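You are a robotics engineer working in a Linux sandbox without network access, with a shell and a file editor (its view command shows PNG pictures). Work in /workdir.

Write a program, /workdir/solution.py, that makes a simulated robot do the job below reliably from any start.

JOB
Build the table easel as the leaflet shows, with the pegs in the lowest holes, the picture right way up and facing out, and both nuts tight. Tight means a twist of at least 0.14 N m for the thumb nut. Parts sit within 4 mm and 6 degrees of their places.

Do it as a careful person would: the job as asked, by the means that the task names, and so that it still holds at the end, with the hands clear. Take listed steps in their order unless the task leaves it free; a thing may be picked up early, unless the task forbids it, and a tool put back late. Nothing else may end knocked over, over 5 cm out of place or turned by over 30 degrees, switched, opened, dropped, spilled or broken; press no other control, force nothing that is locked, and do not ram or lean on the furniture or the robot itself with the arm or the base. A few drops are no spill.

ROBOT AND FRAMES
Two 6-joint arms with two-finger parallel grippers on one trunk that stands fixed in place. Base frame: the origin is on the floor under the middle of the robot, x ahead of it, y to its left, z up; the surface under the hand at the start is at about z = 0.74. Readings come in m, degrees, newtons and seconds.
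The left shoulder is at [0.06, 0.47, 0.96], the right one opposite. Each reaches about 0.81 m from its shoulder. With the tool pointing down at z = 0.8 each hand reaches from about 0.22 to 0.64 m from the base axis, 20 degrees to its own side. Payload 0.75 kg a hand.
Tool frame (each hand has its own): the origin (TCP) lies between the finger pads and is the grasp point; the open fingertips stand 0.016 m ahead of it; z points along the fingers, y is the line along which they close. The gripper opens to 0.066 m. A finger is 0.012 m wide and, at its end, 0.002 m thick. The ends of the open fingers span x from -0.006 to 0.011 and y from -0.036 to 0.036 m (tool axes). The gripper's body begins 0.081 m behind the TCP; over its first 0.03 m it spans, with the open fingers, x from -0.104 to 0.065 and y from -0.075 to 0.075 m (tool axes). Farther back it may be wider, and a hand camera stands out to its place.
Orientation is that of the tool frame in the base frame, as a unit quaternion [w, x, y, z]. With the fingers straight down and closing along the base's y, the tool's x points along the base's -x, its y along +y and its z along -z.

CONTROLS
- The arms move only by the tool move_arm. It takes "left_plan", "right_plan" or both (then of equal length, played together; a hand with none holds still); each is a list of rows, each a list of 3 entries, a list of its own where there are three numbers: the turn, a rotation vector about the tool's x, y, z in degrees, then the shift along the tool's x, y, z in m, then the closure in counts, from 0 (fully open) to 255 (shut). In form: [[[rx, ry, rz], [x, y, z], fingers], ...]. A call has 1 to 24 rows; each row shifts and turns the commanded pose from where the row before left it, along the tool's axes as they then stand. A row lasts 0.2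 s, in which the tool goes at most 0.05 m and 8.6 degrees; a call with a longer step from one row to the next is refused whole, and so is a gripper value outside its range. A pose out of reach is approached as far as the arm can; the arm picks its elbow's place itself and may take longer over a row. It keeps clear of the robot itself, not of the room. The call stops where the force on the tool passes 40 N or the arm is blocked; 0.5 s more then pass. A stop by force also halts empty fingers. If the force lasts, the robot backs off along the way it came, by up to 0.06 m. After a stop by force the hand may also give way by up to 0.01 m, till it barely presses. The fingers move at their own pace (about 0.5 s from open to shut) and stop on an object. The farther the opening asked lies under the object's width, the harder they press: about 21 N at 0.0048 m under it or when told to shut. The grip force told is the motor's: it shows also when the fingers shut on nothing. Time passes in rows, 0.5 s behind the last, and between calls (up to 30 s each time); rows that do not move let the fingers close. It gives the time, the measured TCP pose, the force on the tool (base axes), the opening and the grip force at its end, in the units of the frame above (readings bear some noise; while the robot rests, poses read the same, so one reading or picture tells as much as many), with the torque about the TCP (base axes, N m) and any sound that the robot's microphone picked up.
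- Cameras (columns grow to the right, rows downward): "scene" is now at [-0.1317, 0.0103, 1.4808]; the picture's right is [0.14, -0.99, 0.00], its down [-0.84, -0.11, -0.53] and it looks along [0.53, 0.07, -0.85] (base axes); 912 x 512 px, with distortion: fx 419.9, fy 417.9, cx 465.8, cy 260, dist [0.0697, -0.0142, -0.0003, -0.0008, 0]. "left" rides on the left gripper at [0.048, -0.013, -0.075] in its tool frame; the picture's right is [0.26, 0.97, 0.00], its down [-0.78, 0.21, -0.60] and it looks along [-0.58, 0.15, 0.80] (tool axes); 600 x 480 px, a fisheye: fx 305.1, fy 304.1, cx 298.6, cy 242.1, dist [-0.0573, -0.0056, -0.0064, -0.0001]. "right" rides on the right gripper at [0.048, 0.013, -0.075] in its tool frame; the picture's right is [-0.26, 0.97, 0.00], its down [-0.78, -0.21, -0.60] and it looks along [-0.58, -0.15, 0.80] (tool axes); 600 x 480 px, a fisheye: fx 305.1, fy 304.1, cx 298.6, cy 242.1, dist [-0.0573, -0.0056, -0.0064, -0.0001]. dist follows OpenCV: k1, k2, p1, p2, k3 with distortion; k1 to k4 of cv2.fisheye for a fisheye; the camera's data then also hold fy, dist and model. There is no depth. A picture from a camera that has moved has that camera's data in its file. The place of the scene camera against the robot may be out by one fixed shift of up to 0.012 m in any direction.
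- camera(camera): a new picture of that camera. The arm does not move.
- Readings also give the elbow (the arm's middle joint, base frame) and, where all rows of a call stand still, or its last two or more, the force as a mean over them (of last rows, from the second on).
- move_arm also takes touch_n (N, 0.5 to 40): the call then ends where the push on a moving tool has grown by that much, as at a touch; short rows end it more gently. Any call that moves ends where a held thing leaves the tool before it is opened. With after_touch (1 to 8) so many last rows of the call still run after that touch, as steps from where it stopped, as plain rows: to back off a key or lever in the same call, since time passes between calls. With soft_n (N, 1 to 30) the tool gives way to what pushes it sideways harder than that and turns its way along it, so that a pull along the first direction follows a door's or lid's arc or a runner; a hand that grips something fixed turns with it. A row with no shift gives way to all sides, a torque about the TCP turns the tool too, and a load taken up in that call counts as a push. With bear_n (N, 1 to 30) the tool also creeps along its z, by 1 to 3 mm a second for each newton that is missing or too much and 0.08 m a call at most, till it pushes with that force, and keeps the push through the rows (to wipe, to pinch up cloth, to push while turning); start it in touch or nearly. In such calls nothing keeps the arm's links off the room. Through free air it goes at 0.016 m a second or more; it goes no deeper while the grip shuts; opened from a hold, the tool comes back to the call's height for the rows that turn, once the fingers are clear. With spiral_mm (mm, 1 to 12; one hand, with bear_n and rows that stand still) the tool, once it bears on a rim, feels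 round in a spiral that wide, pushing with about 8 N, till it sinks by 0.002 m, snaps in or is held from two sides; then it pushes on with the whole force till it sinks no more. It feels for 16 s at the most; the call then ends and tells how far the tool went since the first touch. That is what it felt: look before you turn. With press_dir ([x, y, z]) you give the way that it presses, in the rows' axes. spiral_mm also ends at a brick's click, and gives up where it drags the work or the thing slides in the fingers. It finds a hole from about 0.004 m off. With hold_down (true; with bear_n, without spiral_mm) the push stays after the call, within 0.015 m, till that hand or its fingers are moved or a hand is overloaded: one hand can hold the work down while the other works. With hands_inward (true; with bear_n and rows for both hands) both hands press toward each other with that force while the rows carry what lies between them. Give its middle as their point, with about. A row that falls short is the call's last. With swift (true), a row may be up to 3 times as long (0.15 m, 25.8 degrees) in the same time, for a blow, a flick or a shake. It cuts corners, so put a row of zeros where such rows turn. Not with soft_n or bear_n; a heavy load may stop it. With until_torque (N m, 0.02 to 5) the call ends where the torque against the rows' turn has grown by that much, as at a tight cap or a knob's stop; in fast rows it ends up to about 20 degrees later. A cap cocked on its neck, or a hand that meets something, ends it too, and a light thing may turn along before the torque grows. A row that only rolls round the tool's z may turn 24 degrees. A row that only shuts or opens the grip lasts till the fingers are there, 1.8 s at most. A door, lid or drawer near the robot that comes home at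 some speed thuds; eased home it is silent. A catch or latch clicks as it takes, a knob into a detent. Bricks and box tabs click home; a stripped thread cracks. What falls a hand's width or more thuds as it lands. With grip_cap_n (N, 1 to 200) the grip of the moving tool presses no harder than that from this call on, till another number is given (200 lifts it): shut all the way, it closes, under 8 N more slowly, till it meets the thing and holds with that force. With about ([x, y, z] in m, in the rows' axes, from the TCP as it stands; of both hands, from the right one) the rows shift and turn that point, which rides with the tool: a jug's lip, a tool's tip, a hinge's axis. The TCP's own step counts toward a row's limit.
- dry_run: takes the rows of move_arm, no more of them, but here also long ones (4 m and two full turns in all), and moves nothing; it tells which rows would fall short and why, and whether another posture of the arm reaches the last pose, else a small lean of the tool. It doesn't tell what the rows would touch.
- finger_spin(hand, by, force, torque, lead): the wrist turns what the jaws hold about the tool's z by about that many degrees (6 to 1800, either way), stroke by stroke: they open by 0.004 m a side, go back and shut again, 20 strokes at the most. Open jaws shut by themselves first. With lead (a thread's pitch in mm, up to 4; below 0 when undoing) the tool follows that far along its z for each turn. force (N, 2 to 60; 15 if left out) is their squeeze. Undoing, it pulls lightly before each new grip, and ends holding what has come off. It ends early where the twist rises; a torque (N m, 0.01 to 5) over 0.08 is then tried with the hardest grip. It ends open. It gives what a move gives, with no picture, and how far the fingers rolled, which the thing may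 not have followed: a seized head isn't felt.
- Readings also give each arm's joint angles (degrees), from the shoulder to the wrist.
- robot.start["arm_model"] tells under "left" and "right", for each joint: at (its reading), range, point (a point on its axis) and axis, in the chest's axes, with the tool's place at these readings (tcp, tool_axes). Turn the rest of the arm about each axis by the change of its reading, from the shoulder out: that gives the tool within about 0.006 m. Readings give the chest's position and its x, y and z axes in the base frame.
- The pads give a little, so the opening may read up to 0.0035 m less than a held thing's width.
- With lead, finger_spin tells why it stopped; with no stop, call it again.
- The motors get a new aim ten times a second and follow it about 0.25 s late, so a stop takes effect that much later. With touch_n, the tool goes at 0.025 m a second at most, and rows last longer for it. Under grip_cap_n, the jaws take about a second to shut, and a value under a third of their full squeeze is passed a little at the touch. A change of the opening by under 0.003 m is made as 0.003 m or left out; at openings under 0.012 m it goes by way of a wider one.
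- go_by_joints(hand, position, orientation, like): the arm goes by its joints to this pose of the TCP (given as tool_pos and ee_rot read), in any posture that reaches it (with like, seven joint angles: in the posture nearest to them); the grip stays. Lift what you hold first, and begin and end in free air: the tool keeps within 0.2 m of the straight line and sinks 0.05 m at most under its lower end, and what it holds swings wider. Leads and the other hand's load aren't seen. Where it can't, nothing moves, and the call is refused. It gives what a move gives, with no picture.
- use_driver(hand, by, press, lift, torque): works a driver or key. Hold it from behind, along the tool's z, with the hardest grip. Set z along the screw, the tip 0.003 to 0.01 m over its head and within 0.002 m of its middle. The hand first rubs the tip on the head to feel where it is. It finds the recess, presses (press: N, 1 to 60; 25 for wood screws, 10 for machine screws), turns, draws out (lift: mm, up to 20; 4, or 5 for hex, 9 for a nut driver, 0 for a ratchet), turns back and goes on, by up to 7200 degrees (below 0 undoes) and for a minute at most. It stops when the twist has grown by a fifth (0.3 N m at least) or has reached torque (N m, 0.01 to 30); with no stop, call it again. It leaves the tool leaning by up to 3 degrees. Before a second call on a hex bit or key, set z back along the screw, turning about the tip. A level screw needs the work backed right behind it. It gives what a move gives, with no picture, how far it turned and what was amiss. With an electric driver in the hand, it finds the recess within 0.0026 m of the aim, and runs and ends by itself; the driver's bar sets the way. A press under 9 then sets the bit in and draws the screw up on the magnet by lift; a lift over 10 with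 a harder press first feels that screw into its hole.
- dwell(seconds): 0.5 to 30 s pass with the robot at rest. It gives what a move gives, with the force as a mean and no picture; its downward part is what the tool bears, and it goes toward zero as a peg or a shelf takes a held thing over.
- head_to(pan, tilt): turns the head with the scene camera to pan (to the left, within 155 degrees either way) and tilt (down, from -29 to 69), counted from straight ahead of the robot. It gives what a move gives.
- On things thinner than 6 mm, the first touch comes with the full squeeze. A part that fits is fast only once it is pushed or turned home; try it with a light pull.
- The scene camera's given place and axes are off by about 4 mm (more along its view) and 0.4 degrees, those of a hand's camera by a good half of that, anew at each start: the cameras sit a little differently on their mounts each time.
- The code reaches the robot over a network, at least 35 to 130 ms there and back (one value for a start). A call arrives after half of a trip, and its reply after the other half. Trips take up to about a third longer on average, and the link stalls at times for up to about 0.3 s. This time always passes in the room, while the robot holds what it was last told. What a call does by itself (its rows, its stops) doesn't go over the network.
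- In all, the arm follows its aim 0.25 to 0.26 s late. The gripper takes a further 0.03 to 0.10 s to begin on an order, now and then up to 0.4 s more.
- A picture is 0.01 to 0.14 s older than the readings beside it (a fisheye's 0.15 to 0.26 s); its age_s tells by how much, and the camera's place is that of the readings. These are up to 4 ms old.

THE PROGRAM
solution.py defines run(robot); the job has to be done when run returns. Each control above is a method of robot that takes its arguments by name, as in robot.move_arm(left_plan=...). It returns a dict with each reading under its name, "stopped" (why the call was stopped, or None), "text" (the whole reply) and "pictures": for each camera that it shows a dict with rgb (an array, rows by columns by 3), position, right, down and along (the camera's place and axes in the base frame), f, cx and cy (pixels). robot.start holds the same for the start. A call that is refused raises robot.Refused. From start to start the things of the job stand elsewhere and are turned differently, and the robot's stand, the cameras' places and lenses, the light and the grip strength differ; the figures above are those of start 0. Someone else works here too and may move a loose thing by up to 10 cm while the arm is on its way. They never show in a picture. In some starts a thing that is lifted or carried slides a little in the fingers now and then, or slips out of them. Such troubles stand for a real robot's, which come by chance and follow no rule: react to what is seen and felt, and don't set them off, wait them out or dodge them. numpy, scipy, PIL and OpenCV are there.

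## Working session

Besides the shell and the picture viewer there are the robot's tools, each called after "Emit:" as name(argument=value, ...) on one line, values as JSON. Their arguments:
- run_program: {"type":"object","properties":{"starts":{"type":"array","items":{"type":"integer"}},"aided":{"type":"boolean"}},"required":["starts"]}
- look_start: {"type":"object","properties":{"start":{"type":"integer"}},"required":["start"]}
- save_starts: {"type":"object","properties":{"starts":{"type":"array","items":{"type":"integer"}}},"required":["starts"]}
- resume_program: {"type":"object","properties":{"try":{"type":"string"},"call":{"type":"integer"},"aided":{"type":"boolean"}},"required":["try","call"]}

Start 0 reads:
t: 0.0
left_tool_pos: [0.391, 0.3161, 1.0802]
left_ee_rot: [-0.005, 0.001, 1.0, 0.003]
left_contact_force: [-0.6, 0.7, -0.7]
left_wrist_torque: [0.0, -0.03, 0.02]
left_grip_width: 0.0661
left_grip_force: 0.2
left_joint angles: [24.9, 1.6, 0.0, 84.3, 0.0, 94.8, 24.9]
left_elbow: [0.1219, 0.441, 1.258]
right_tool_pos: [0.354, -0.0009, 0.9717]
right_ee_rot: [-0.004, 0.0, 1.0, -0.006]
right_contact_force: [0.8, 0.7, 0.5]
right_wrist_torque: [0.01, 0.05, -0.05]
right_grip_width: 0.0661
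right_grip_force: 0.1
right_joint angles: [57.9, 47.4, 0.0, 32.5, 0.0, 100.9, 57.8]
right_elbow: [0.1992, -0.2489, 1.1188]
chest position: [-0.0001, 0.0, 0.9598]
chest axes: [[1.0, -0.0002, 0.0], [0.0002, 1.0, 0.0], [0.0, 0.0, 1.0]]
head pan, tilt: [7.8, 57.9]
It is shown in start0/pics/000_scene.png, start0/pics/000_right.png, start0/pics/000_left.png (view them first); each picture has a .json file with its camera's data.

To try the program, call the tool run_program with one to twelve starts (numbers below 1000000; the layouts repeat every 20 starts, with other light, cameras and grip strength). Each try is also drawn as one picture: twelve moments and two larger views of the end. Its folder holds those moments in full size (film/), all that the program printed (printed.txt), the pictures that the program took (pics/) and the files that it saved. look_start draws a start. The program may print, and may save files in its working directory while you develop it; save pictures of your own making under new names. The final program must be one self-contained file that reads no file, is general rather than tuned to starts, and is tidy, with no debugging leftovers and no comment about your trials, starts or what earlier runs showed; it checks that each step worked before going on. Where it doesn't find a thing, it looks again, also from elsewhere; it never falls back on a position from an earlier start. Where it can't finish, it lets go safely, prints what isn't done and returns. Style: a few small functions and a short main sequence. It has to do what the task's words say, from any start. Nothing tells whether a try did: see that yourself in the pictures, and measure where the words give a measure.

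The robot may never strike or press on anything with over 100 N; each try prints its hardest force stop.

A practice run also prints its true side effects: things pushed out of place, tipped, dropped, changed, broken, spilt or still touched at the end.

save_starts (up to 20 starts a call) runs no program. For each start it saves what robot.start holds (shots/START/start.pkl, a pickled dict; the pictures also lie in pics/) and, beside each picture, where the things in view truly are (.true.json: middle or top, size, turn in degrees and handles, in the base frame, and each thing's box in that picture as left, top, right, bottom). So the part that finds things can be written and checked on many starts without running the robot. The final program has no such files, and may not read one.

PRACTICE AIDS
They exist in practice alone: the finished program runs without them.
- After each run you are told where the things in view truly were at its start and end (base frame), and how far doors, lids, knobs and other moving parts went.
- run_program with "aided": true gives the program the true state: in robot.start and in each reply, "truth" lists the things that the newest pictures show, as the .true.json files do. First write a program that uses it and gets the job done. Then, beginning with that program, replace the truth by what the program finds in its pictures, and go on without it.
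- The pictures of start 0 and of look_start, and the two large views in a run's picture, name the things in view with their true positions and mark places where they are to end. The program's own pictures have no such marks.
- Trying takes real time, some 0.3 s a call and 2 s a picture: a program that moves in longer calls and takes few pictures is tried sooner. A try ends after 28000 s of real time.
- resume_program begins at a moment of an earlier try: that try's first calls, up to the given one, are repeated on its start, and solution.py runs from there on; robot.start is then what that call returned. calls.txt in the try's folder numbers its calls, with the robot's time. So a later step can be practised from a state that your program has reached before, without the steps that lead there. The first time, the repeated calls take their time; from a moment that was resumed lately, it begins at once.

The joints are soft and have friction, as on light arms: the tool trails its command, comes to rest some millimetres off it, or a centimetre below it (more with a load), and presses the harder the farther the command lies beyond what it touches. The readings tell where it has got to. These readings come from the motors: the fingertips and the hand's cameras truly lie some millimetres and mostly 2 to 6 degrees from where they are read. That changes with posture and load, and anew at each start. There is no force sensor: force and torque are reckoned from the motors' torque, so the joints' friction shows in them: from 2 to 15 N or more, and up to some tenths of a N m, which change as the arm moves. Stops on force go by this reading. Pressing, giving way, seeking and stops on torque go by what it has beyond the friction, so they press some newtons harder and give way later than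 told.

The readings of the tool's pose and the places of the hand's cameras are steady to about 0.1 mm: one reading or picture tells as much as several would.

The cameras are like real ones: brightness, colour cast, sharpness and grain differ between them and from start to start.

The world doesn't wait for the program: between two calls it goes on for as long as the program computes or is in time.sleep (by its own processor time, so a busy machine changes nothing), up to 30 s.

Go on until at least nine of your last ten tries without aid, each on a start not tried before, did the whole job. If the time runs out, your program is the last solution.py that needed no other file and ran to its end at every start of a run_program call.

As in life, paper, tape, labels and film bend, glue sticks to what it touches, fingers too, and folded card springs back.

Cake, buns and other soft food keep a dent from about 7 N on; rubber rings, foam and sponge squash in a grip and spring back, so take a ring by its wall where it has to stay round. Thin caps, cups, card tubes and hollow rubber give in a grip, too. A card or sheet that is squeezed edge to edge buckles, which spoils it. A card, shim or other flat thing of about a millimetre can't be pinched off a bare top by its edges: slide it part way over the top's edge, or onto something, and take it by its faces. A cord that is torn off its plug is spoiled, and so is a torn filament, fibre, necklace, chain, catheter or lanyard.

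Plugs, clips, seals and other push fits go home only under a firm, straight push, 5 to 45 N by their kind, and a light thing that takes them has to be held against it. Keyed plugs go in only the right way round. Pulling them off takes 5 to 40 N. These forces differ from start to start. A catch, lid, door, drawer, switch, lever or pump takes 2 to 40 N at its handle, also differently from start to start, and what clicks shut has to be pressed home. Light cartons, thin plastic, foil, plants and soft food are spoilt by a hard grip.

```bash
cd /workdir; ls -laR . | head -50; cat start0/pics/*.json; nproc; free -g; python3 -c "import cv2, scipy, numpy; print(cv2.__version__, scipy.__version__, numpy.__version__)"
```

```text
.:
total 16
drwxr-xr-x  4 agent agent 4096 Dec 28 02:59 .
drwxr-xr-x 22 root  root  4096 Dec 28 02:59 ..
drwxr-xr-x  2 agent agent 4096 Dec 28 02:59 pics
drwxr-xr-x  3 agent agent 4096 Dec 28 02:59 start0

./pics:
total 8
drwxr-xr-x 2 agent agent 4096 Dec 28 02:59 .
drwxr-xr-x 4 agent agent 4096 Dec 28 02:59 ..

./start0:
total 12
drwxr-xr-x 3 agent agent 4096 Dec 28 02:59 .
drwxr-xr-x 4 agent agent 4096 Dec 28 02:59 ..
drwxr-xr-x 2 agent agent 4096 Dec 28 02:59 pics

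./start0/pics:
total 1500
drwxr-xr-x 2 agent agent   4096 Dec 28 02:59 .
drwxr-xr-x 3 agent agent   4096 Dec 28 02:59 ..
-rw-r--r-- 1 agent agent    276 Jan  1  1970 000_left.json
-rw-r--r-- 1 agent agent 394293 Jan  1  1970 000_left.png
-rw-r--r-- 1 agent agent    278 Jan  1  1970 000_right.json
-rw-r--r-- 1 agent agent 421534 Jan  1  1970 000_right.png
-rw-r--r-- 1 agent agent    279 Jan  1  1970 000_scene.json
-rw-r--r-- 1 agent agent 696026 Jan  1  1970 000_scene.png
{"position": [0.3443, 0.3037, 1.1557], "right": [-0.2547, 0.967, 0.0077], "down": [0.7823, 0.2014, 0.5895], "along": [0.5684, 0.1562, -0.8078], "f": 305.1, "cx": 298.6, "cy": 242.1, "fy": 304.1, "dist": [-0.0573, -0.0056, -0.0064, -0.0001], "model": "fisheye", "age_s": 0.177}{"position": [0.3069, 0.0133, 1.0466], "right": [0.2555, 0.9667, -0.0134], "down": [0.7804, -0.1981, 0.593], "along": [0.5706, -0.1619, -0.8051], "f": 305.1, "cx": 298.6, "cy": 242.1, "fy": 304.1, "dist": [-0.0573, -0.0056, -0.0064, -0.0001], "model": "fisheye", "age_s": 0.178}{"position": [-0.1317, 0.0103, 1.4808], "right": [0.1351, -0.9908, 0.0], "down": [-0.8394, -0.1144, -0.5313], "along": [0.5264, 0.0718, -0.8472], "f": 419.9, "cx": 465.8, "cy": 260.0, "fy": 417.9, "dist": [0.0697, -0.0142, -0.0003, -0.0008, 0], "model": "radial", "age_s": 0.033}2
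               total        used        free      shared  buff/cache   available
Mem:               3           0           3           0           0           3
Swap:              0           0           0
4.12.0 1.16.1 2.3.5
```

View /workdir/start0/pics/000_scene.png

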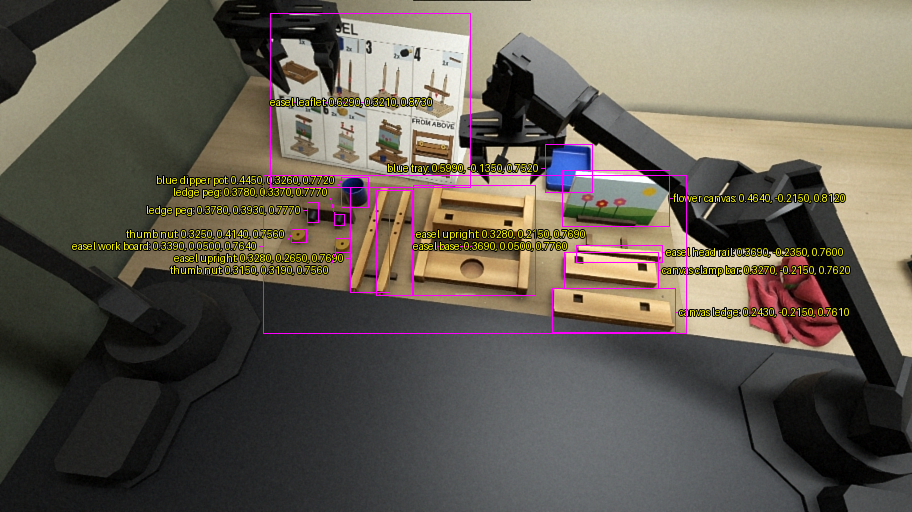

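View /workdir/start0/pics/000_right.png

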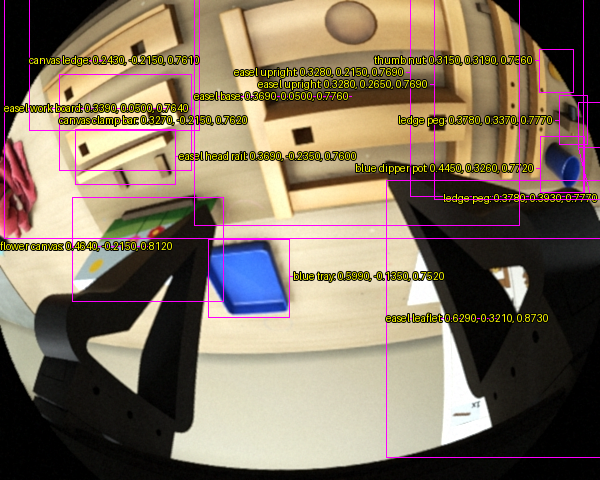

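View /workdir/start0/pics/000_left.png

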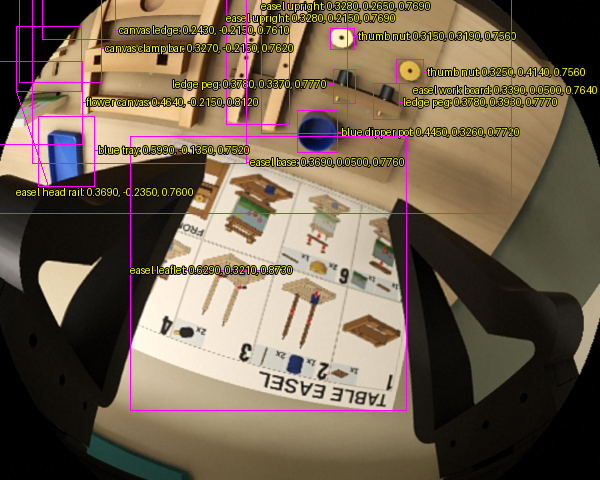

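Emit:
save_starts(starts=[0,1,2,3,4,5,6,7,8,9,10,11,12,13,14,15,16,17,18,19])

```text
shots/0: start.pkl, pics/000_scene.true.json, pics/000_right.true.json, pics/000_left.true.json
shots/1: start.pkl, pics/000_scene.true.json, pics/000_right.true.json, pics/000_left.true.json
shots/2: start.pkl, pics/000_scene.true.json, pics/000_right.true.json, pics/000_left.true.json
shots/3: start.pkl, pics/000_scene.true.json, pics/000_right.true.json, pics/000_left.true.json
shots/4: start.pkl, pics/000_scene.true.json, pics/000_right.true.json, pics/000_left.true.json
shots/5: start.pkl, pics/000_scene.true.json, pics/000_right.true.json, pics/000_left.true.json
shots/6: start.pkl, pics/000_scene.true.json, pics/000_right.true.json, pics/000_left.true.json
shots/7: start.pkl, pics/000_scene.true.json, pics/000_right.true.json, pics/000_left.true.json
shots/8: start.pkl, pics/000_scene.true.json, pics/000_right.true.json, pics/000_left.true.json
shots/9: start.pkl, pics/000_scene.true.json, pics/000_right.true.json, pics/000_left.true.json
shots/10: start.pkl, pics/000_scene.true.json, pics/000_right.true.json, pics/000_left.true.json
shots/11: start.pkl, pics/000_scene.true.json, pics/000_right.true.json, pics/000_left.true.json
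shots/12: start.pkl, pics/000_scene.true.json, pics/000_right.true.json, pics/000_left.true.json
shots/13: start.pkl, pics/000_scene.true.json, pics/000_right.true.json, pics/000_left.true.json
shots/14: start.pkl, pics/000_scene.true.json, pics/000_right.true.json, pics/000_left.true.json
shots/15: start.pkl, pics/000_scene.true.json, pics/000_right.true.json, pics/000_left.true.json
shots/16: start.pkl, pics/000_scene.true.json, pics/000_right.true.json, pics/000_left.true.json
shots/17: start.pkl, pics/000_scene.true.json, pics/000_right.true.json, pics/000_left.true.json
shots/18: start.pkl, pics/000_scene.true.json, pics/000_right.true.json, pics/000_left.true.json
shots/19: start.pkl, pics/000_scene.true.json, pics/000_right.true.json, pics/000_left.true.json
```

Emit:
look_start(start=1)

```text
t: 0.0
left_tool_pos: [0.355, 0.2214, 1.0]
left_ee_rot: [-0.003, 0.0, 1.0, 0.003]
left_contact_force: [1.0, 0.2, 0.8]
left_wrist_torque: [0.02, 0.02, -0.03]
left_grip_width: 0.0659
left_grip_force: 0.0
left_joint angles: [40.1, 6.2, 0.0, 93.7, 0.0, 80.5, 40.1]
left_elbow: [0.13, 0.411, 1.252]
right_tool_pos: [0.3854, -0.1608, 0.9738]
right_ee_rot: [-0.005, 0.0, 1.0, -0.003]
right_contact_force: [0.1, 0.0, 0.0]
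right_wrist_torque: [0.0, -0.05, -0.03]
right_grip_width: 0.0659
right_grip_force: 0.1
right_joint angles: [43.4, 19.3, 0.0, 80.3, 0.3, 81.1, 43.3]
right_elbow: [0.1731, -0.3631, 1.2231]
chest position: [-0.0001, 0.0001, 0.96]
chest axes: [[1.0, -0.0002, 0.0], [0.0002, 1.0, 0.0], [0.0, 0.0, 1.0]]
head pan, tilt: [11.6, 58.6]
pictures: runs/002_start1/pics/000_scene.png, runs/002_start1/pics/000_right.png, runs/002_start1/pics/000_left.png
```

```bash
cd /workdir; cat shots/0/pics/000_scene.true.json; echo; python3 -c "
import pickle
s=pickle.load(open('shots/0/start.pkl','rb'))
for k,v in s.items():
    if k!='pictures': print(k,':',v)
for k,v in s['pictures'].items():
    print(k,{a:b for a,b in v.items() if a!='rgb'})
"
```

```text
{"time_s": 0.0, "things": [{"name": "easel upright", "centre": [0.328, 0.215, 0.769], "size": [0.016, 0.016, 0.272], "yaw": -90.0, "tilt": 90, "foot_top_z": [0.761, 0.777], "box": [376, 190, 412, 295]}, {"name": "ledge peg", "centre": [0.378, 0.393, 0.777], "size": [0.016, 0.016, 0.043], "yaw": -90.0, "tilt": 94, "foot_top_z": [0.767, 0.786], "box": [307, 202, 318, 222]}, {"name": "easel upright", "centre": [0.328, 0.265, 0.769], "size": [0.016, 0.016, 0.272], "yaw": -90.0, "tilt": 90, "foot_top_z": [0.761, 0.777], "box": [350, 187, 389, 292]}, {"name": "ledge peg", "centre": [0.378, 0.337, 0.777], "size": [0.016, 0.016, 0.043], "yaw": -90.0, "tilt": 94, "foot_top_z": [0.767, 0.786], "box": [334, 214, 344, 225]}, {"name": "canvas ledge", "centre": [0.243, -0.215, 0.761], "size": [0.21, 0.053, 0.025], "yaw": -90.0, "tilt": 0, "foot_top_z": [0.749, 0.774], "box": [552, 288, 675, 332]}, {"name": "flower canvas", "centre": [0.464, -0.215, 0.812], "size": [0.178, 0.015, 0.127], "yaw": -90.0, "tilt": 0, "foot_top_z": [0.749, 0.876], "box": [562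, 170, 669, 226]}, {"name": "canvas clamp bar", "centre": [0.327, -0.215, 0.762], "size": [0.17, 0.049, 0.02], "yaw": -90.0, "tilt": 0, "foot_top_z": [0.752, 0.772], "box": [564, 252, 658, 288]}, {"name": "easel head rail", "centre": [0.369, -0.235, 0.76], "size": [0.16, 0.022, 0.012], "yaw": 92.0, "tilt": 90, "foot_top_z": [0.749, 0.771], "box": [576, 245, 662, 262]}, {"name": "blue dipper pot", "centre": [0.445, 0.326, 0.772], "size": [0.047, 0.046, 0.046], "yaw": 108.0, "tilt": 0, "foot_top_z": [0.749, 0.795], "box": [341, 177, 368, 207]}, {"name": "thumb nut", "centre": [0.315, 0.319, 0.756], "size": [0.028, 0.028, 0.015], "yaw": 177.0, "tilt": 0, "foot_top_z": [0.749, 0.764], "box": [335, 238, 350, 252]}, {"name": "thumb nut", "centre": [0.325, 0.414, 0.756], "size": [0.028, 0.028, 0.015], "yaw": 87.0, "tilt": 0, "foot_top_z": [0.749, 0.764], "box": [291, 229, 306, 242]}, {"name": "easel base", "centre": [0.369, 0.05, 0.776], "size": [0.22, 0.23, 0.054], "yaw": -90.0, "tilt": 0, "foot_top_z": [0.749, 0.803], "box": [413, 185, 535, 295]}, {"name": "easel work board", "centre": [0.339, 0.05, 0.764], "size": [0.8, 0.32, 0.049], "yaw": -90.0, "tilt": 0, "foot_top_z": [0.74, 0.789], "box": [263, 175, 686, 333]}, {"name": "easel leaflet", "centre": [0.629, 0.321, 0.873], "size": [0.42, 0.193, 0.265], "yaw": -95.0, "tilt": 0, "foot_top_z": [0.74, 1.005], "box": [270, 13, 470, 187]}, {"name": "blue tray", "centre": [0.599, -0.135, 0.752], "size": [0.1, 0.13, 0.025], "yaw": -90.0, "tilt": 0, "foot_top_z": [0.74, 0.765], "box": [545, 144, 592, 192]}]}
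stopped : None
text : t: 0.0
left_tool_pos: [0.391, 0.3161, 1.0802]
left_ee_rot: [-0.005, 0.001, 1.0, 0.003]
left_contact_force: [-0.6, 0.7, -0.7]
left_wrist_torque: [0.0, -0.03, 0.02]
left_grip_width: 0.0661
left_grip_force: 0.2
left_joint angles: [24.9, 1.6, 0.0, 84.3, 0.0, 94.8, 24.9]
left_elbow: [0.1219, 0.441, 1.258]
right_tool_pos: [0.354, -0.0009, 0.9717]
right_ee_rot: [-0.004, 0.0, 1.0, -0.006]
right_contact_force: [0.8, 0.7, 0.5]
right_wrist_torque: [0.01, 0.05, -0.05]
right_grip_width: 0.0661
right_grip_force: 0.1
right_joint angles: [57.9, 47.4, 0.0, 32.5, 0.0, 100.9, 57.8]
right_elbow: [0.1992, -0.2489, 1.1188]
chest position: [-0.0001, 0.0, 0.9598]
chest axes: [[1.0, -0.0002, 0.0], [0.0002, 1.0, 0.0], [0.0, 0.0, 1.0]]
head pan, tilt: [7.8, 57.9]
t : 0.0
left_tool_pos : [0.391, 0.3161, 1.0802]
left_ee_rot : [-0.005, 0.001, 1.0, 0.003]
left_contact_force : [-0.6, 0.7, -0.7]
left_wrist_torque : [0.0, -0.03, 0.02]
left_grip_width : 0.0661
left_grip_force : 0.2
left_joint angles : [24.9, 1.6, 0.0, 84.3, 0.0, 94.8, 24.9]
left_elbow : [0.1219, 0.441, 1.258]
right_tool_pos : [0.354, -0.0009, 0.9717]
right_ee_rot : [-0.004, 0.0, 1.0, -0.006]
right_contact_force : [0.8, 0.7, 0.5]
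right_wrist_torque : [0.01, 0.05, -0.05]
right_grip_width : 0.0661
right_grip_force : 0.1
right_joint angles : [57.9, 47.4, 0.0, 32.5, 0.0, 100.9, 57.8]
right_elbow : [0.1992, -0.2489, 1.1188]
chest position : [-0.0001, 0.0, 0.9598]
chest axes : [[1.0, -0.0002, 0.0], [0.0002, 1.0, 0.0], [0.0, 0.0, 1.0]]
head pan, tilt : [7.8, 57.9]
arm_model : {'left': {'at': [24.95, 1.59, 0.0, 84.29, 0.02, 94.78, 24.86], 'range': [[-175.0, 175.0], [-104.0, 70.0], [0.0, 0.0], [2.0, 178.0], [-175.0, 175.0], [-105.0, 126.0], [-175.0, 175.0]], 'point': [[0.06, 0.47, -0.048], [0.06, 0.47, 0.0], [0.06, 0.47, 0.0], [0.1215, 0.4414, 0.2982], [0.3024, 0.3573, 0.3126], [0.3928, 0.3152, 0.3198], [0.3917, 0.3157, 0.2151]], 'axis': [[0.0, 0.0, -1.0], [0.4218, 0.9067, 0.0], [0.0, 0.0, 0.0], [0.4218, 0.9067, 0.0], [-0.9044, 0.4207, -0.0719], [0.4218, 0.9067, -0.0004], [0.0106, -0.0045, 0.9999]], 'slides': [False, False, False, False, False, False, False], 'tcp': [0.3908, 0.3161, 0.1201], 'tool_axes': [[-1.0, 0.0007, 0.0098], [0.0007, 1.0, 0.0045], [-0.0098, 0.0045, -0.9999]]}, 'right': {'at': [57.93, 47.39, 0.0, 32.55, 0.01, 100.89, 57.84], 'range': [[-175.0, 175.0], [-104.0, 70.0], [0.0, 0.0], [2.0, 178.0], [-175.0, 175.0], [-105.0, 126.0], [-175.0, 175.0]], 'point': [[0.06, -0.47, -0.0481], [0.06, -0.47, 0.0], [0.06, -0.47, 0.0], [0.1987, -0.2487, 0.1593], [0.3032, -0.0819, 0.1942], [0.3555, 0.0016, 0.2117], [0.3547, 0.0003, 0.1069]], 'axis': [[0.0, 0.0, 1.0], [-0.8474, 0.531, 0.0], [0.0, 0.0, 0.0], [-0.8474, 0.531, 0.0], [0.5228, 0.8344, 0.1747], [-0.8474, 0.531, 0.0002], [-0.0078, -0.0121, -0.9999]], 'slides': [False, False, False, False, False, False, False], 'tcp': [0.354, -0.0008, 0.0119], 'tool_axes': [[-1.0, -0.0008, 0.007], [-0.0008, 0.9999, -0.0121], [-0.007, -0.0121, -0.9999]]}}
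scene {'position': array([-0.1317,  0.0103,  1.4808]), 'right': array([ 0.1351, -0.9908,  0.    ]), 'down': array([-0.8394, -0.1144, -0.5313]), 'along': array([ 0.5264,  0.0718, -0.8472]), 'f': 419.9, 'cx': 465.8, 'cy': 260.0, 'fy': 417.9, 'dist': array([ 0.0697, -0.0142, -0.0003, -0.0008,  0.    ]), 'model': 'radial', 'age_s': 0.033}
right {'position': array([0.3069, 0.0133, 1.0466]), 'right': array([ 0.2555,  0.9667, -0.0134]), 'down': array([ 0.7804, -0.1981,  0.593 ]), 'along': array([ 0.5706, -0.1619, -0.8051]), 'f': 305.1, 'cx': 298.6, 'cy': 242.1, 'fy': 304.1, 'dist': array([-0.0573, -0.0056, -0.0064, -0.0001]), 'model': 'fisheye', 'age_s': 0.178}
left {'position': array([0.3443, 0.3037, 1.1557]), 'right': array([-0.2547,  0.967 ,  0.0077]), 'down': array([0.7823, 0.2014, 0.5895]), 'along': array([ 0.5684,  0.1562, -0.8078]), 'f': 305.1, 'cx': 298.6, 'cy': 242.1, 'fy': 304.1, 'dist': array([-0.0573, -0.0056, -0.0064, -0.0001]), 'model': 'fisheye', 'age_s': 0.177}
```

View /workdir/runs/002_start1/pics/000_scene.png

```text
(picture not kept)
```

View /workdir/shots/0/pics/000_scene.png

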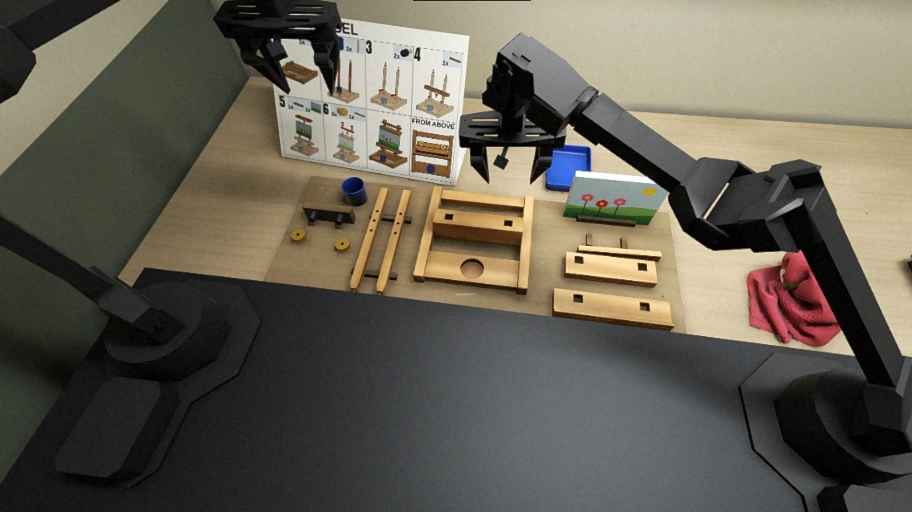

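```bash
cd /workdir; python3 -c "
import json
for s in range(20):
    T={}
    for c in ['scene','left','right']:
        d=json.load(open(f'shots/{s}/pics/000_{c}.true.json'))
        for t in d['things']:
            T[(t['name'],tuple(t['centre']))]=t
    b=[t for t in T.values() if t['name']=='easel work board'][0]
    print('==',s,b['centre'],b['yaw'],b['size'])
    for k in sorted(T):
        t=T[k]
        if t['name']=='easel work board': continue
        print('   %-18s'%t['name'],[round(t['centre'][i]-b['centre'][i]*(i<2),3) for i in range(3)],t['yaw'],t['tilt'],t['size'], {a:v for a,v in t.items() if a not in('name','centre','yaw','tilt','size','box','foot_top_z')} or '')
" > layouts.txt; head -120 layouts.txt; grep == layouts.txt
```

```text
== 0 [0.339, 0.05, 0.764] -90.0 [0.8, 0.32, 0.049]
   blue dipper pot    [0.106, 0.276, 0.772] 108.0 0 [0.047, 0.046, 0.046] 
   blue tray          [0.26, -0.185, 0.752] -90.0 0 [0.1, 0.13, 0.025] 
   canvas clamp bar   [-0.012, -0.265, 0.762] -90.0 0 [0.17, 0.049, 0.02] 
   canvas ledge       [-0.096, -0.265, 0.761] -90.0 0 [0.21, 0.053, 0.025] 
   easel base         [0.03, 0.0, 0.776] -90.0 0 [0.22, 0.23, 0.054] 
   easel head rail    [0.03, -0.285, 0.76] 92.0 90 [0.16, 0.022, 0.012] 
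   easel leaflet      [0.29, 0.271, 0.873] -95.0 0 [0.42, 0.193, 0.265] 
   easel upright      [-0.011, 0.165, 0.769] -90.0 90 [0.016, 0.016, 0.272] 
   easel upright      [-0.011, 0.215, 0.769] -90.0 90 [0.016, 0.016, 0.272] 
   flower canvas      [0.125, -0.265, 0.812] -90.0 0 [0.178, 0.015, 0.127] 
   ledge peg          [0.039, 0.287, 0.777] -90.0 94 [0.016, 0.016, 0.043] 
   ledge peg          [0.039, 0.343, 0.777] -90.0 94 [0.016, 0.016, 0.043] 
   thumb nut          [-0.024, 0.269, 0.756] 177.0 0 [0.028, 0.028, 0.015] 
   thumb nut          [-0.014, 0.364, 0.756] 87.0 0 [0.028, 0.028, 0.015] 
== 1 [0.389, -0.05, 0.764] -90.0 [0.8, 0.32, 0.049]
   blue dipper pot    [0.105, 0.397, 0.772] -179.0 0 [0.047, 0.046, 0.046] 
   blue tray          [0.26, -0.185, 0.752] -90.0 0 [0.1, 0.13, 0.025] 
   canvas clamp bar   [-0.012, -0.265, 0.762] -90.0 0 [0.17, 0.049, 0.02] 
   canvas ledge       [-0.096, -0.265, 0.761] -90.0 0 [0.21, 0.053, 0.025] 
   easel base         [0.03, 0.0, 0.776] -90.0 0 [0.22, 0.23, 0.054] 
   easel head rail    [0.06, -0.265, 0.764] -90.0 0 [0.16, 0.022, 0.012] 
   easel leaflet      [0.293, 0.295, 0.873] -95.0 0 [0.42, 0.193, 0.265] 
   easel upright      [-0.011, 0.165, 0.769] -90.0 90 [0.016, 0.016, 0.272] 
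   easel upright      [-0.011, 0.215, 0.769] -90.0 90 [0.016, 0.016, 0.272] 
   flower canvas      [0.125, -0.265, 0.812] -90.0 0 [0.178, 0.015, 0.127] 
   ledge peg          [0.039, 0.287, 0.777] -90.0 94 [0.016, 0.016, 0.043] 
   ledge peg          [0.039, 0.343, 0.777] -90.0 94 [0.016, 0.016, 0.043] 
   thumb nut          [-0.12, 0.299, 0.756] 131.0 0 [0.028, 0.028, 0.015] 
   thumb nut          [-0.044, 0.364, 0.756] -112.0 0 [0.028, 0.028, 0.015] 
== 2 [0.339, -0.05, 0.764] -90.0 [0.8, 0.32, 0.049]
   blue dipper pot    [0.128, 0.351, 0.772] 24.0 0 [0.047, 0.046, 0.046] 
   blue tray          [0.26, -0.185, 0.752] -90.0 0 [0.1, 0.13, 0.025] 
   canvas clamp bar   [-0.012, -0.265, 0.762] -90.0 0 [0.17, 0.049, 0.02] 
   canvas ledge       [-0.096, -0.265, 0.761] -90.0 0 [0.21, 0.053, 0.025] 
   easel base         [0.03, 0.0, 0.776] -90.0 0 [0.22, 0.23, 0.054] 
   easel head rail    [0.06, -0.265, 0.764] -90.0 0 [0.16, 0.022, 0.012] 
   easel upright      [-0.011, 0.165, 0.769] -90.0 90 [0.016, 0.016, 0.272] 
   easel upright      [-0.011, 0.215, 0.769] -90.0 90 [0.016, 0.016, 0.272] 
   flower canvas      [0.125, -0.265, 0.812] -90.0 0 [0.178, 0.015, 0.127] 
   ledge peg          [0.039, 0.287, 0.777] -90.0 94 [0.016, 0.016, 0.043] 
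   ledge peg          [0.039, 0.343, 0.777] -90.0 94 [0.016, 0.016, 0.043] 
   thumb nut          [-0.028, 0.275, 0.756] 127.0 0 [0.028, 0.028, 0.015] 
   thumb nut          [-0.013, 0.352, 0.756] 162.0 0 [0.028, 0.028, 0.015] 
== 3 [0.439, -0.05, 0.764] -90.0 [0.8, 0.32, 0.049]
   blue dipper pot    [-0.004, 0.417, 0.768] -60.0 16 [0.047, 0.046, 0.046] 
   canvas clamp bar   [-0.012, -0.265, 0.762] -90.0 0 [0.17, 0.049, 0.02] 
   canvas ledge       [-0.127, -0.263, 0.761] 93.0 0 [0.21, 0.053, 0.025] 
   easel base         [0.03, 0.0, 0.776] -90.0 0 [0.22, 0.23, 0.054] 
   easel head rail    [0.06, -0.265, 0.764] -90.0 0 [0.16, 0.022, 0.012] 
   easel upright      [-0.011, 0.165, 0.769] -90.0 90 [0.016, 0.016, 0.272] 
   easel upright      [-0.011, 0.215, 0.769] -90.0 90 [0.016, 0.016, 0.272] 
   flower canvas      [0.125, -0.265, 0.812] -90.0 0 [0.178, 0.015, 0.127] 
   ledge peg          [0.039, 0.287, 0.777] -90.0 94 [0.016, 0.016, 0.043] 
   ledge peg          [0.039, 0.343, 0.777] -90.0 94 [0.016, 0.016, 0.043] 
   thumb nut          [-0.128, 0.309, 0.756] 78.0 0 [0.028, 0.028, 0.015] 
   thumb nut          [-0.081, 0.41, 0.751] 43.0 42 [0.028, 0.028, 0.015] 
== 4 [0.439, 0.0, 0.764] -90.0 [0.8, 0.32, 0.049]
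   blue dipper pot    [0.116, 0.362, 0.772] 139.0 0 [0.047, 0.046, 0.046] 
   blue tray          [0.26, -0.185, 0.752] -90.0 0 [0.1, 0.13, 0.025] 
   canvas clamp bar   [-0.012, -0.265, 0.762] -90.0 0 [0.17, 0.049, 0.02] 
   canvas ledge       [-0.096, -0.265, 0.761] -90.0 0 [0.21, 0.053, 0.025] 
   easel base         [0.03, 0.0, 0.776] -90.0 0 [0.22, 0.23, 0.054] 
   easel head rail    [0.06, -0.265, 0.764] -90.0 0 [0.16, 0.022, 0.012] 
   easel upright      [-0.011, 0.165, 0.769] -90.0 90 [0.016, 0.016, 0.272] 
   easel upright      [-0.011, 0.215, 0.769] -90.0 90 [0.016, 0.016, 0.272] 
   flower canvas      [0.125, -0.265, 0.812] -90.0 0 [0.178, 0.015, 0.127] 
   ledge peg          [0.039, 0.287, 0.777] -90.0 94 [0.016, 0.016, 0.043] 
   ledge peg          [0.039, 0.343, 0.777] -90.0 94 [0.016, 0.016, 0.043] 
   thumb nut          [-0.04, 0.387, 0.756] 0.0 0 [0.028, 0.028, 0.015] 
   thumb nut          [-0.018, 0.281, 0.756] 63.0 0 [0.028, 0.028, 0.015] 
== 5 [0.489, -0.05, 0.764] -90.0 [0.8, 0.32, 0.049]
   blue dipper pot    [0.074, 0.417, 0.768] 116.0 16 [0.047, 0.046, 0.046] 
   canvas clamp bar   [-0.012, -0.265, 0.762] -90.0 0 [0.17, 0.049, 0.02] 
   canvas ledge       [-0.096, -0.265, 0.761] -90.0 0 [0.21, 0.053, 0.025] 
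   easel base         [0.03, 0.0, 0.776] -90.0 0 [0.22, 0.23, 0.054] 
   easel head rail    [0.06, -0.265, 0.764] -90.0 0 [0.16, 0.022, 0.012] 
   easel upright      [-0.011, 0.165, 0.769] -90.0 90 [0.016, 0.016, 0.272] 
   easel upright      [-0.011, 0.215, 0.769] -90.0 90 [0.016, 0.016, 0.272] 
   flower canvas      [0.125, -0.265, 0.812] -90.0 0 [0.178, 0.015, 0.127] 
   ledge peg          [0.039, 0.287, 0.777] -90.0 94 [0.016, 0.016, 0.043] 
   ledge peg          [0.039, 0.343, 0.777] -90.0 94 [0.016, 0.016, 0.043] 
   thumb nut          [-0.128, 0.262, 0.756] 100.0 0 [0.028, 0.028, 0.015] 
   thumb nut          [-0.017, 0.344, 0.756] -156.0 0 [0.028, 0.028, 0.015] 
== 6 [0.489, -0.05, 0.764] -90.0 [0.8, 0.32, 0.049]
   blue dipper pot    [-0.116, 0.29, 0.772] 79.0 0 [0.047, 0.046, 0.046] 
   canvas clamp bar   [-0.012, -0.265, 0.762] -90.0 0 [0.17, 0.049, 0.02] 
   canvas ledge       [-0.096, -0.265, 0.761] -90.0 0 [0.21, 0.053, 0.025] 
   easel base         [0.03, 0.0, 0.776] -90.0 0 [0.22, 0.23, 0.054] 
   easel head rail    [0.06, -0.265, 0.764] -90.0 0 [0.16, 0.022, 0.012] 
   easel upright      [-0.011, 0.165, 0.769] -90.0 90 [0.016, 0.016, 0.272] 
   easel upright      [-0.011, 0.215, 0.769] -90.0 90 [0.016, 0.016, 0.272] 
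   flower canvas      [0.125, -0.265, 0.812] -90.0 0 [0.178, 0.015, 0.127] 
   ledge peg          [0.039, 0.287, 0.777] -90.0 94 [0.016, 0.016, 0.043] 
   ledge peg          [0.039, 0.343, 0.777] -90.0 94 [0.016, 0.016, 0.043] 
   thumb nut          [-0.143, 0.392, 0.756] -175.0 0 [0.028, 0.028, 0.015] 
   thumb nut          [-0.056, 0.289, 0.756] -18.0 0 [0.028, 0.028, 0.015] 
== 7 [0.489, -0.05, 0.764] -90.0 [0.8, 0.32, 0.049]
   blue dipper pot    [0.106, 0.274, 0.772] 82.0 0 [0.047, 0.046, 0.046] 
   canvas clamp bar   [-0.012, -0.265, 0.762] -90.0 0 [0.17, 0.049, 0.02] 
   canvas ledge       [-0.096, -0.265, 0.761] -90.0 0 [0.21, 0.053, 0.025] 
   easel base         [0.03, 0.0, 0.776] -90.0 0 [0.22, 0.23, 0.054] 
   easel head rail    [0.068, -0.206, 0.762] 76.0 5 [0.16, 0.022, 0.012] 
   easel upright      [-0.011, 0.165, 0.769] -90.0 90 [0.016, 0.016, 0.272] 
   easel upright      [-0.011, 0.215, 0.769] -90.0 90 [0.016, 0.016, 0.272] 
   flower canvas      [0.125, -0.265, 0.812] -90.0 0 [0.178, 0.015, 0.127] 
   ledge peg          [0.039, 0.287, 0.777] -90.0 94 [0.016, 0.016, 0.043] 
   ledge peg          [0.039, 0.343, 0.777] -90.0 94 [0.016, 0.016, 0.043] 
   thumb nut          [-0.13, 0.319, 0.756] -147.0 0 [0.028, 0.028, 0.015] 
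   thumb nut          [-0.094, 0.37, 0.756] 148.0 0 [0.028, 0.028, 0.015] 
== 8 [0.339, 0.0, 0.764] -90.0 [0.8, 0.32, 0.049]
   blue dipper pot    [0.132, 0.411, 0.769] -144.0 22 [0.047, 0.046, 0.046] 
   canvas clamp bar   [-0.012, -0.265, 0.762] -90.0 0 [0.17, 0.049, 0.02] 
   canvas ledge       [-0.096, -0.265, 0.761] -90.0 0 [0.21, 0.053, 0.025] 
   easel base         [0.03, 0.0, 0.776] -90.0 0 [0.22, 0.23, 0.054] 
   easel head rail    [0.06, -0.265, 0.764] -90.0 0 [0.16, 0.022, 0.012] 
   easel leaflet      [0.312, 0.213, 0.873] -96.0 0 [0.42, 0.193, 0.265] 
   easel upright      [-0.011, 0.165, 0.769] -90.0 90 [0.016, 0.016, 0.272] 
   easel upright      [-0.011, 0.215, 0.769] -90.0 90 [0.016, 0.016, 0.272] 
   flower canvas      [0.125, -0.265, 0.812] -90.0 0 [0.178, 0.015, 0.127] 
== 0 [0.339, 0.05, 0.764] -90.0 [0.8, 0.32, 0.049]
== 1 [0.389, -0.05, 0.764] -90.0 [0.8, 0.32, 0.049]
== 2 [0.339, -0.05, 0.764] -90.0 [0.8, 0.32, 0.049]
== 3 [0.439, -0.05, 0.764] -90.0 [0.8, 0.32, 0.049]
== 4 [0.439, 0.0, 0.764] -90.0 [0.8, 0.32, 0.049]
== 5 [0.489, -0.05, 0.764] -90.0 [0.8, 0.32, 0.049]
== 6 [0.489, -0.05, 0.764] -90.0 [0.8, 0.32, 0.049]
== 7 [0.489, -0.05, 0.764] -90.0 [0.8, 0.32, 0.049]
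== 8 [0.339, 0.0, 0.764] -90.0 [0.8, 0.32, 0.049]
== 9 [0.489, -0.05, 0.764] -90.0 [0.8, 0.32, 0.049]
== 10 [0.389, 0.05, 0.764] -90.0 [0.8, 0.32, 0.049]
== 11 [0.489, -0.05, 0.764] -90.0 [0.8, 0.32, 0.049]
== 12 [0.489, 0.0, 0.764] -90.0 [0.8, 0.32, 0.049]
== 13 [0.489, -0.05, 0.764] -90.0 [0.8, 0.32, 0.049]
== 14 [0.389, 0.05, 0.764] -90.0 [0.8, 0.32, 0.049]
== 15 [0.439, -0.05, 0.764] -90.0 [0.8, 0.32, 0.049]
== 16 [0.489, -0.05, 0.764] -90.0 [0.8, 0.32, 0.049]
== 17 [0.389, -0.05, 0.764] -90.0 [0.8, 0.32, 0.049]
== 18 [0.489, -0.05, 0.764] -90.0 [0.8, 0.32, 0.049]
== 19 [0.339, 0.0, 0.764] -90.0 [0.8, 0.32, 0.049]
```

```bash
cd /workdir; mkdir -p v; python3 -c "
import cv2,numpy as np
ims=[cv2.imread(f'shots/{s}/pics/000_scene.png') for s in range(20)]
for k in range(2):
    rows=[np.hstack([cv2.resize(ims[k*10+r*2+c][0:380,130:800],None,fx=1.0,fy=1.0) for c in range(2)]) for r in range(5)]
    cv2.imwrite(f'v/all{k}.png',np.vstack(rows))
im=ims[0][0:350,250:700]
cv2.imwrite('v/a.png',cv2.resize(im,None,fx=3.5,fy=3.5,interpolation=cv2.INTER_CUBIC))
"
```

```text
(no output)
```

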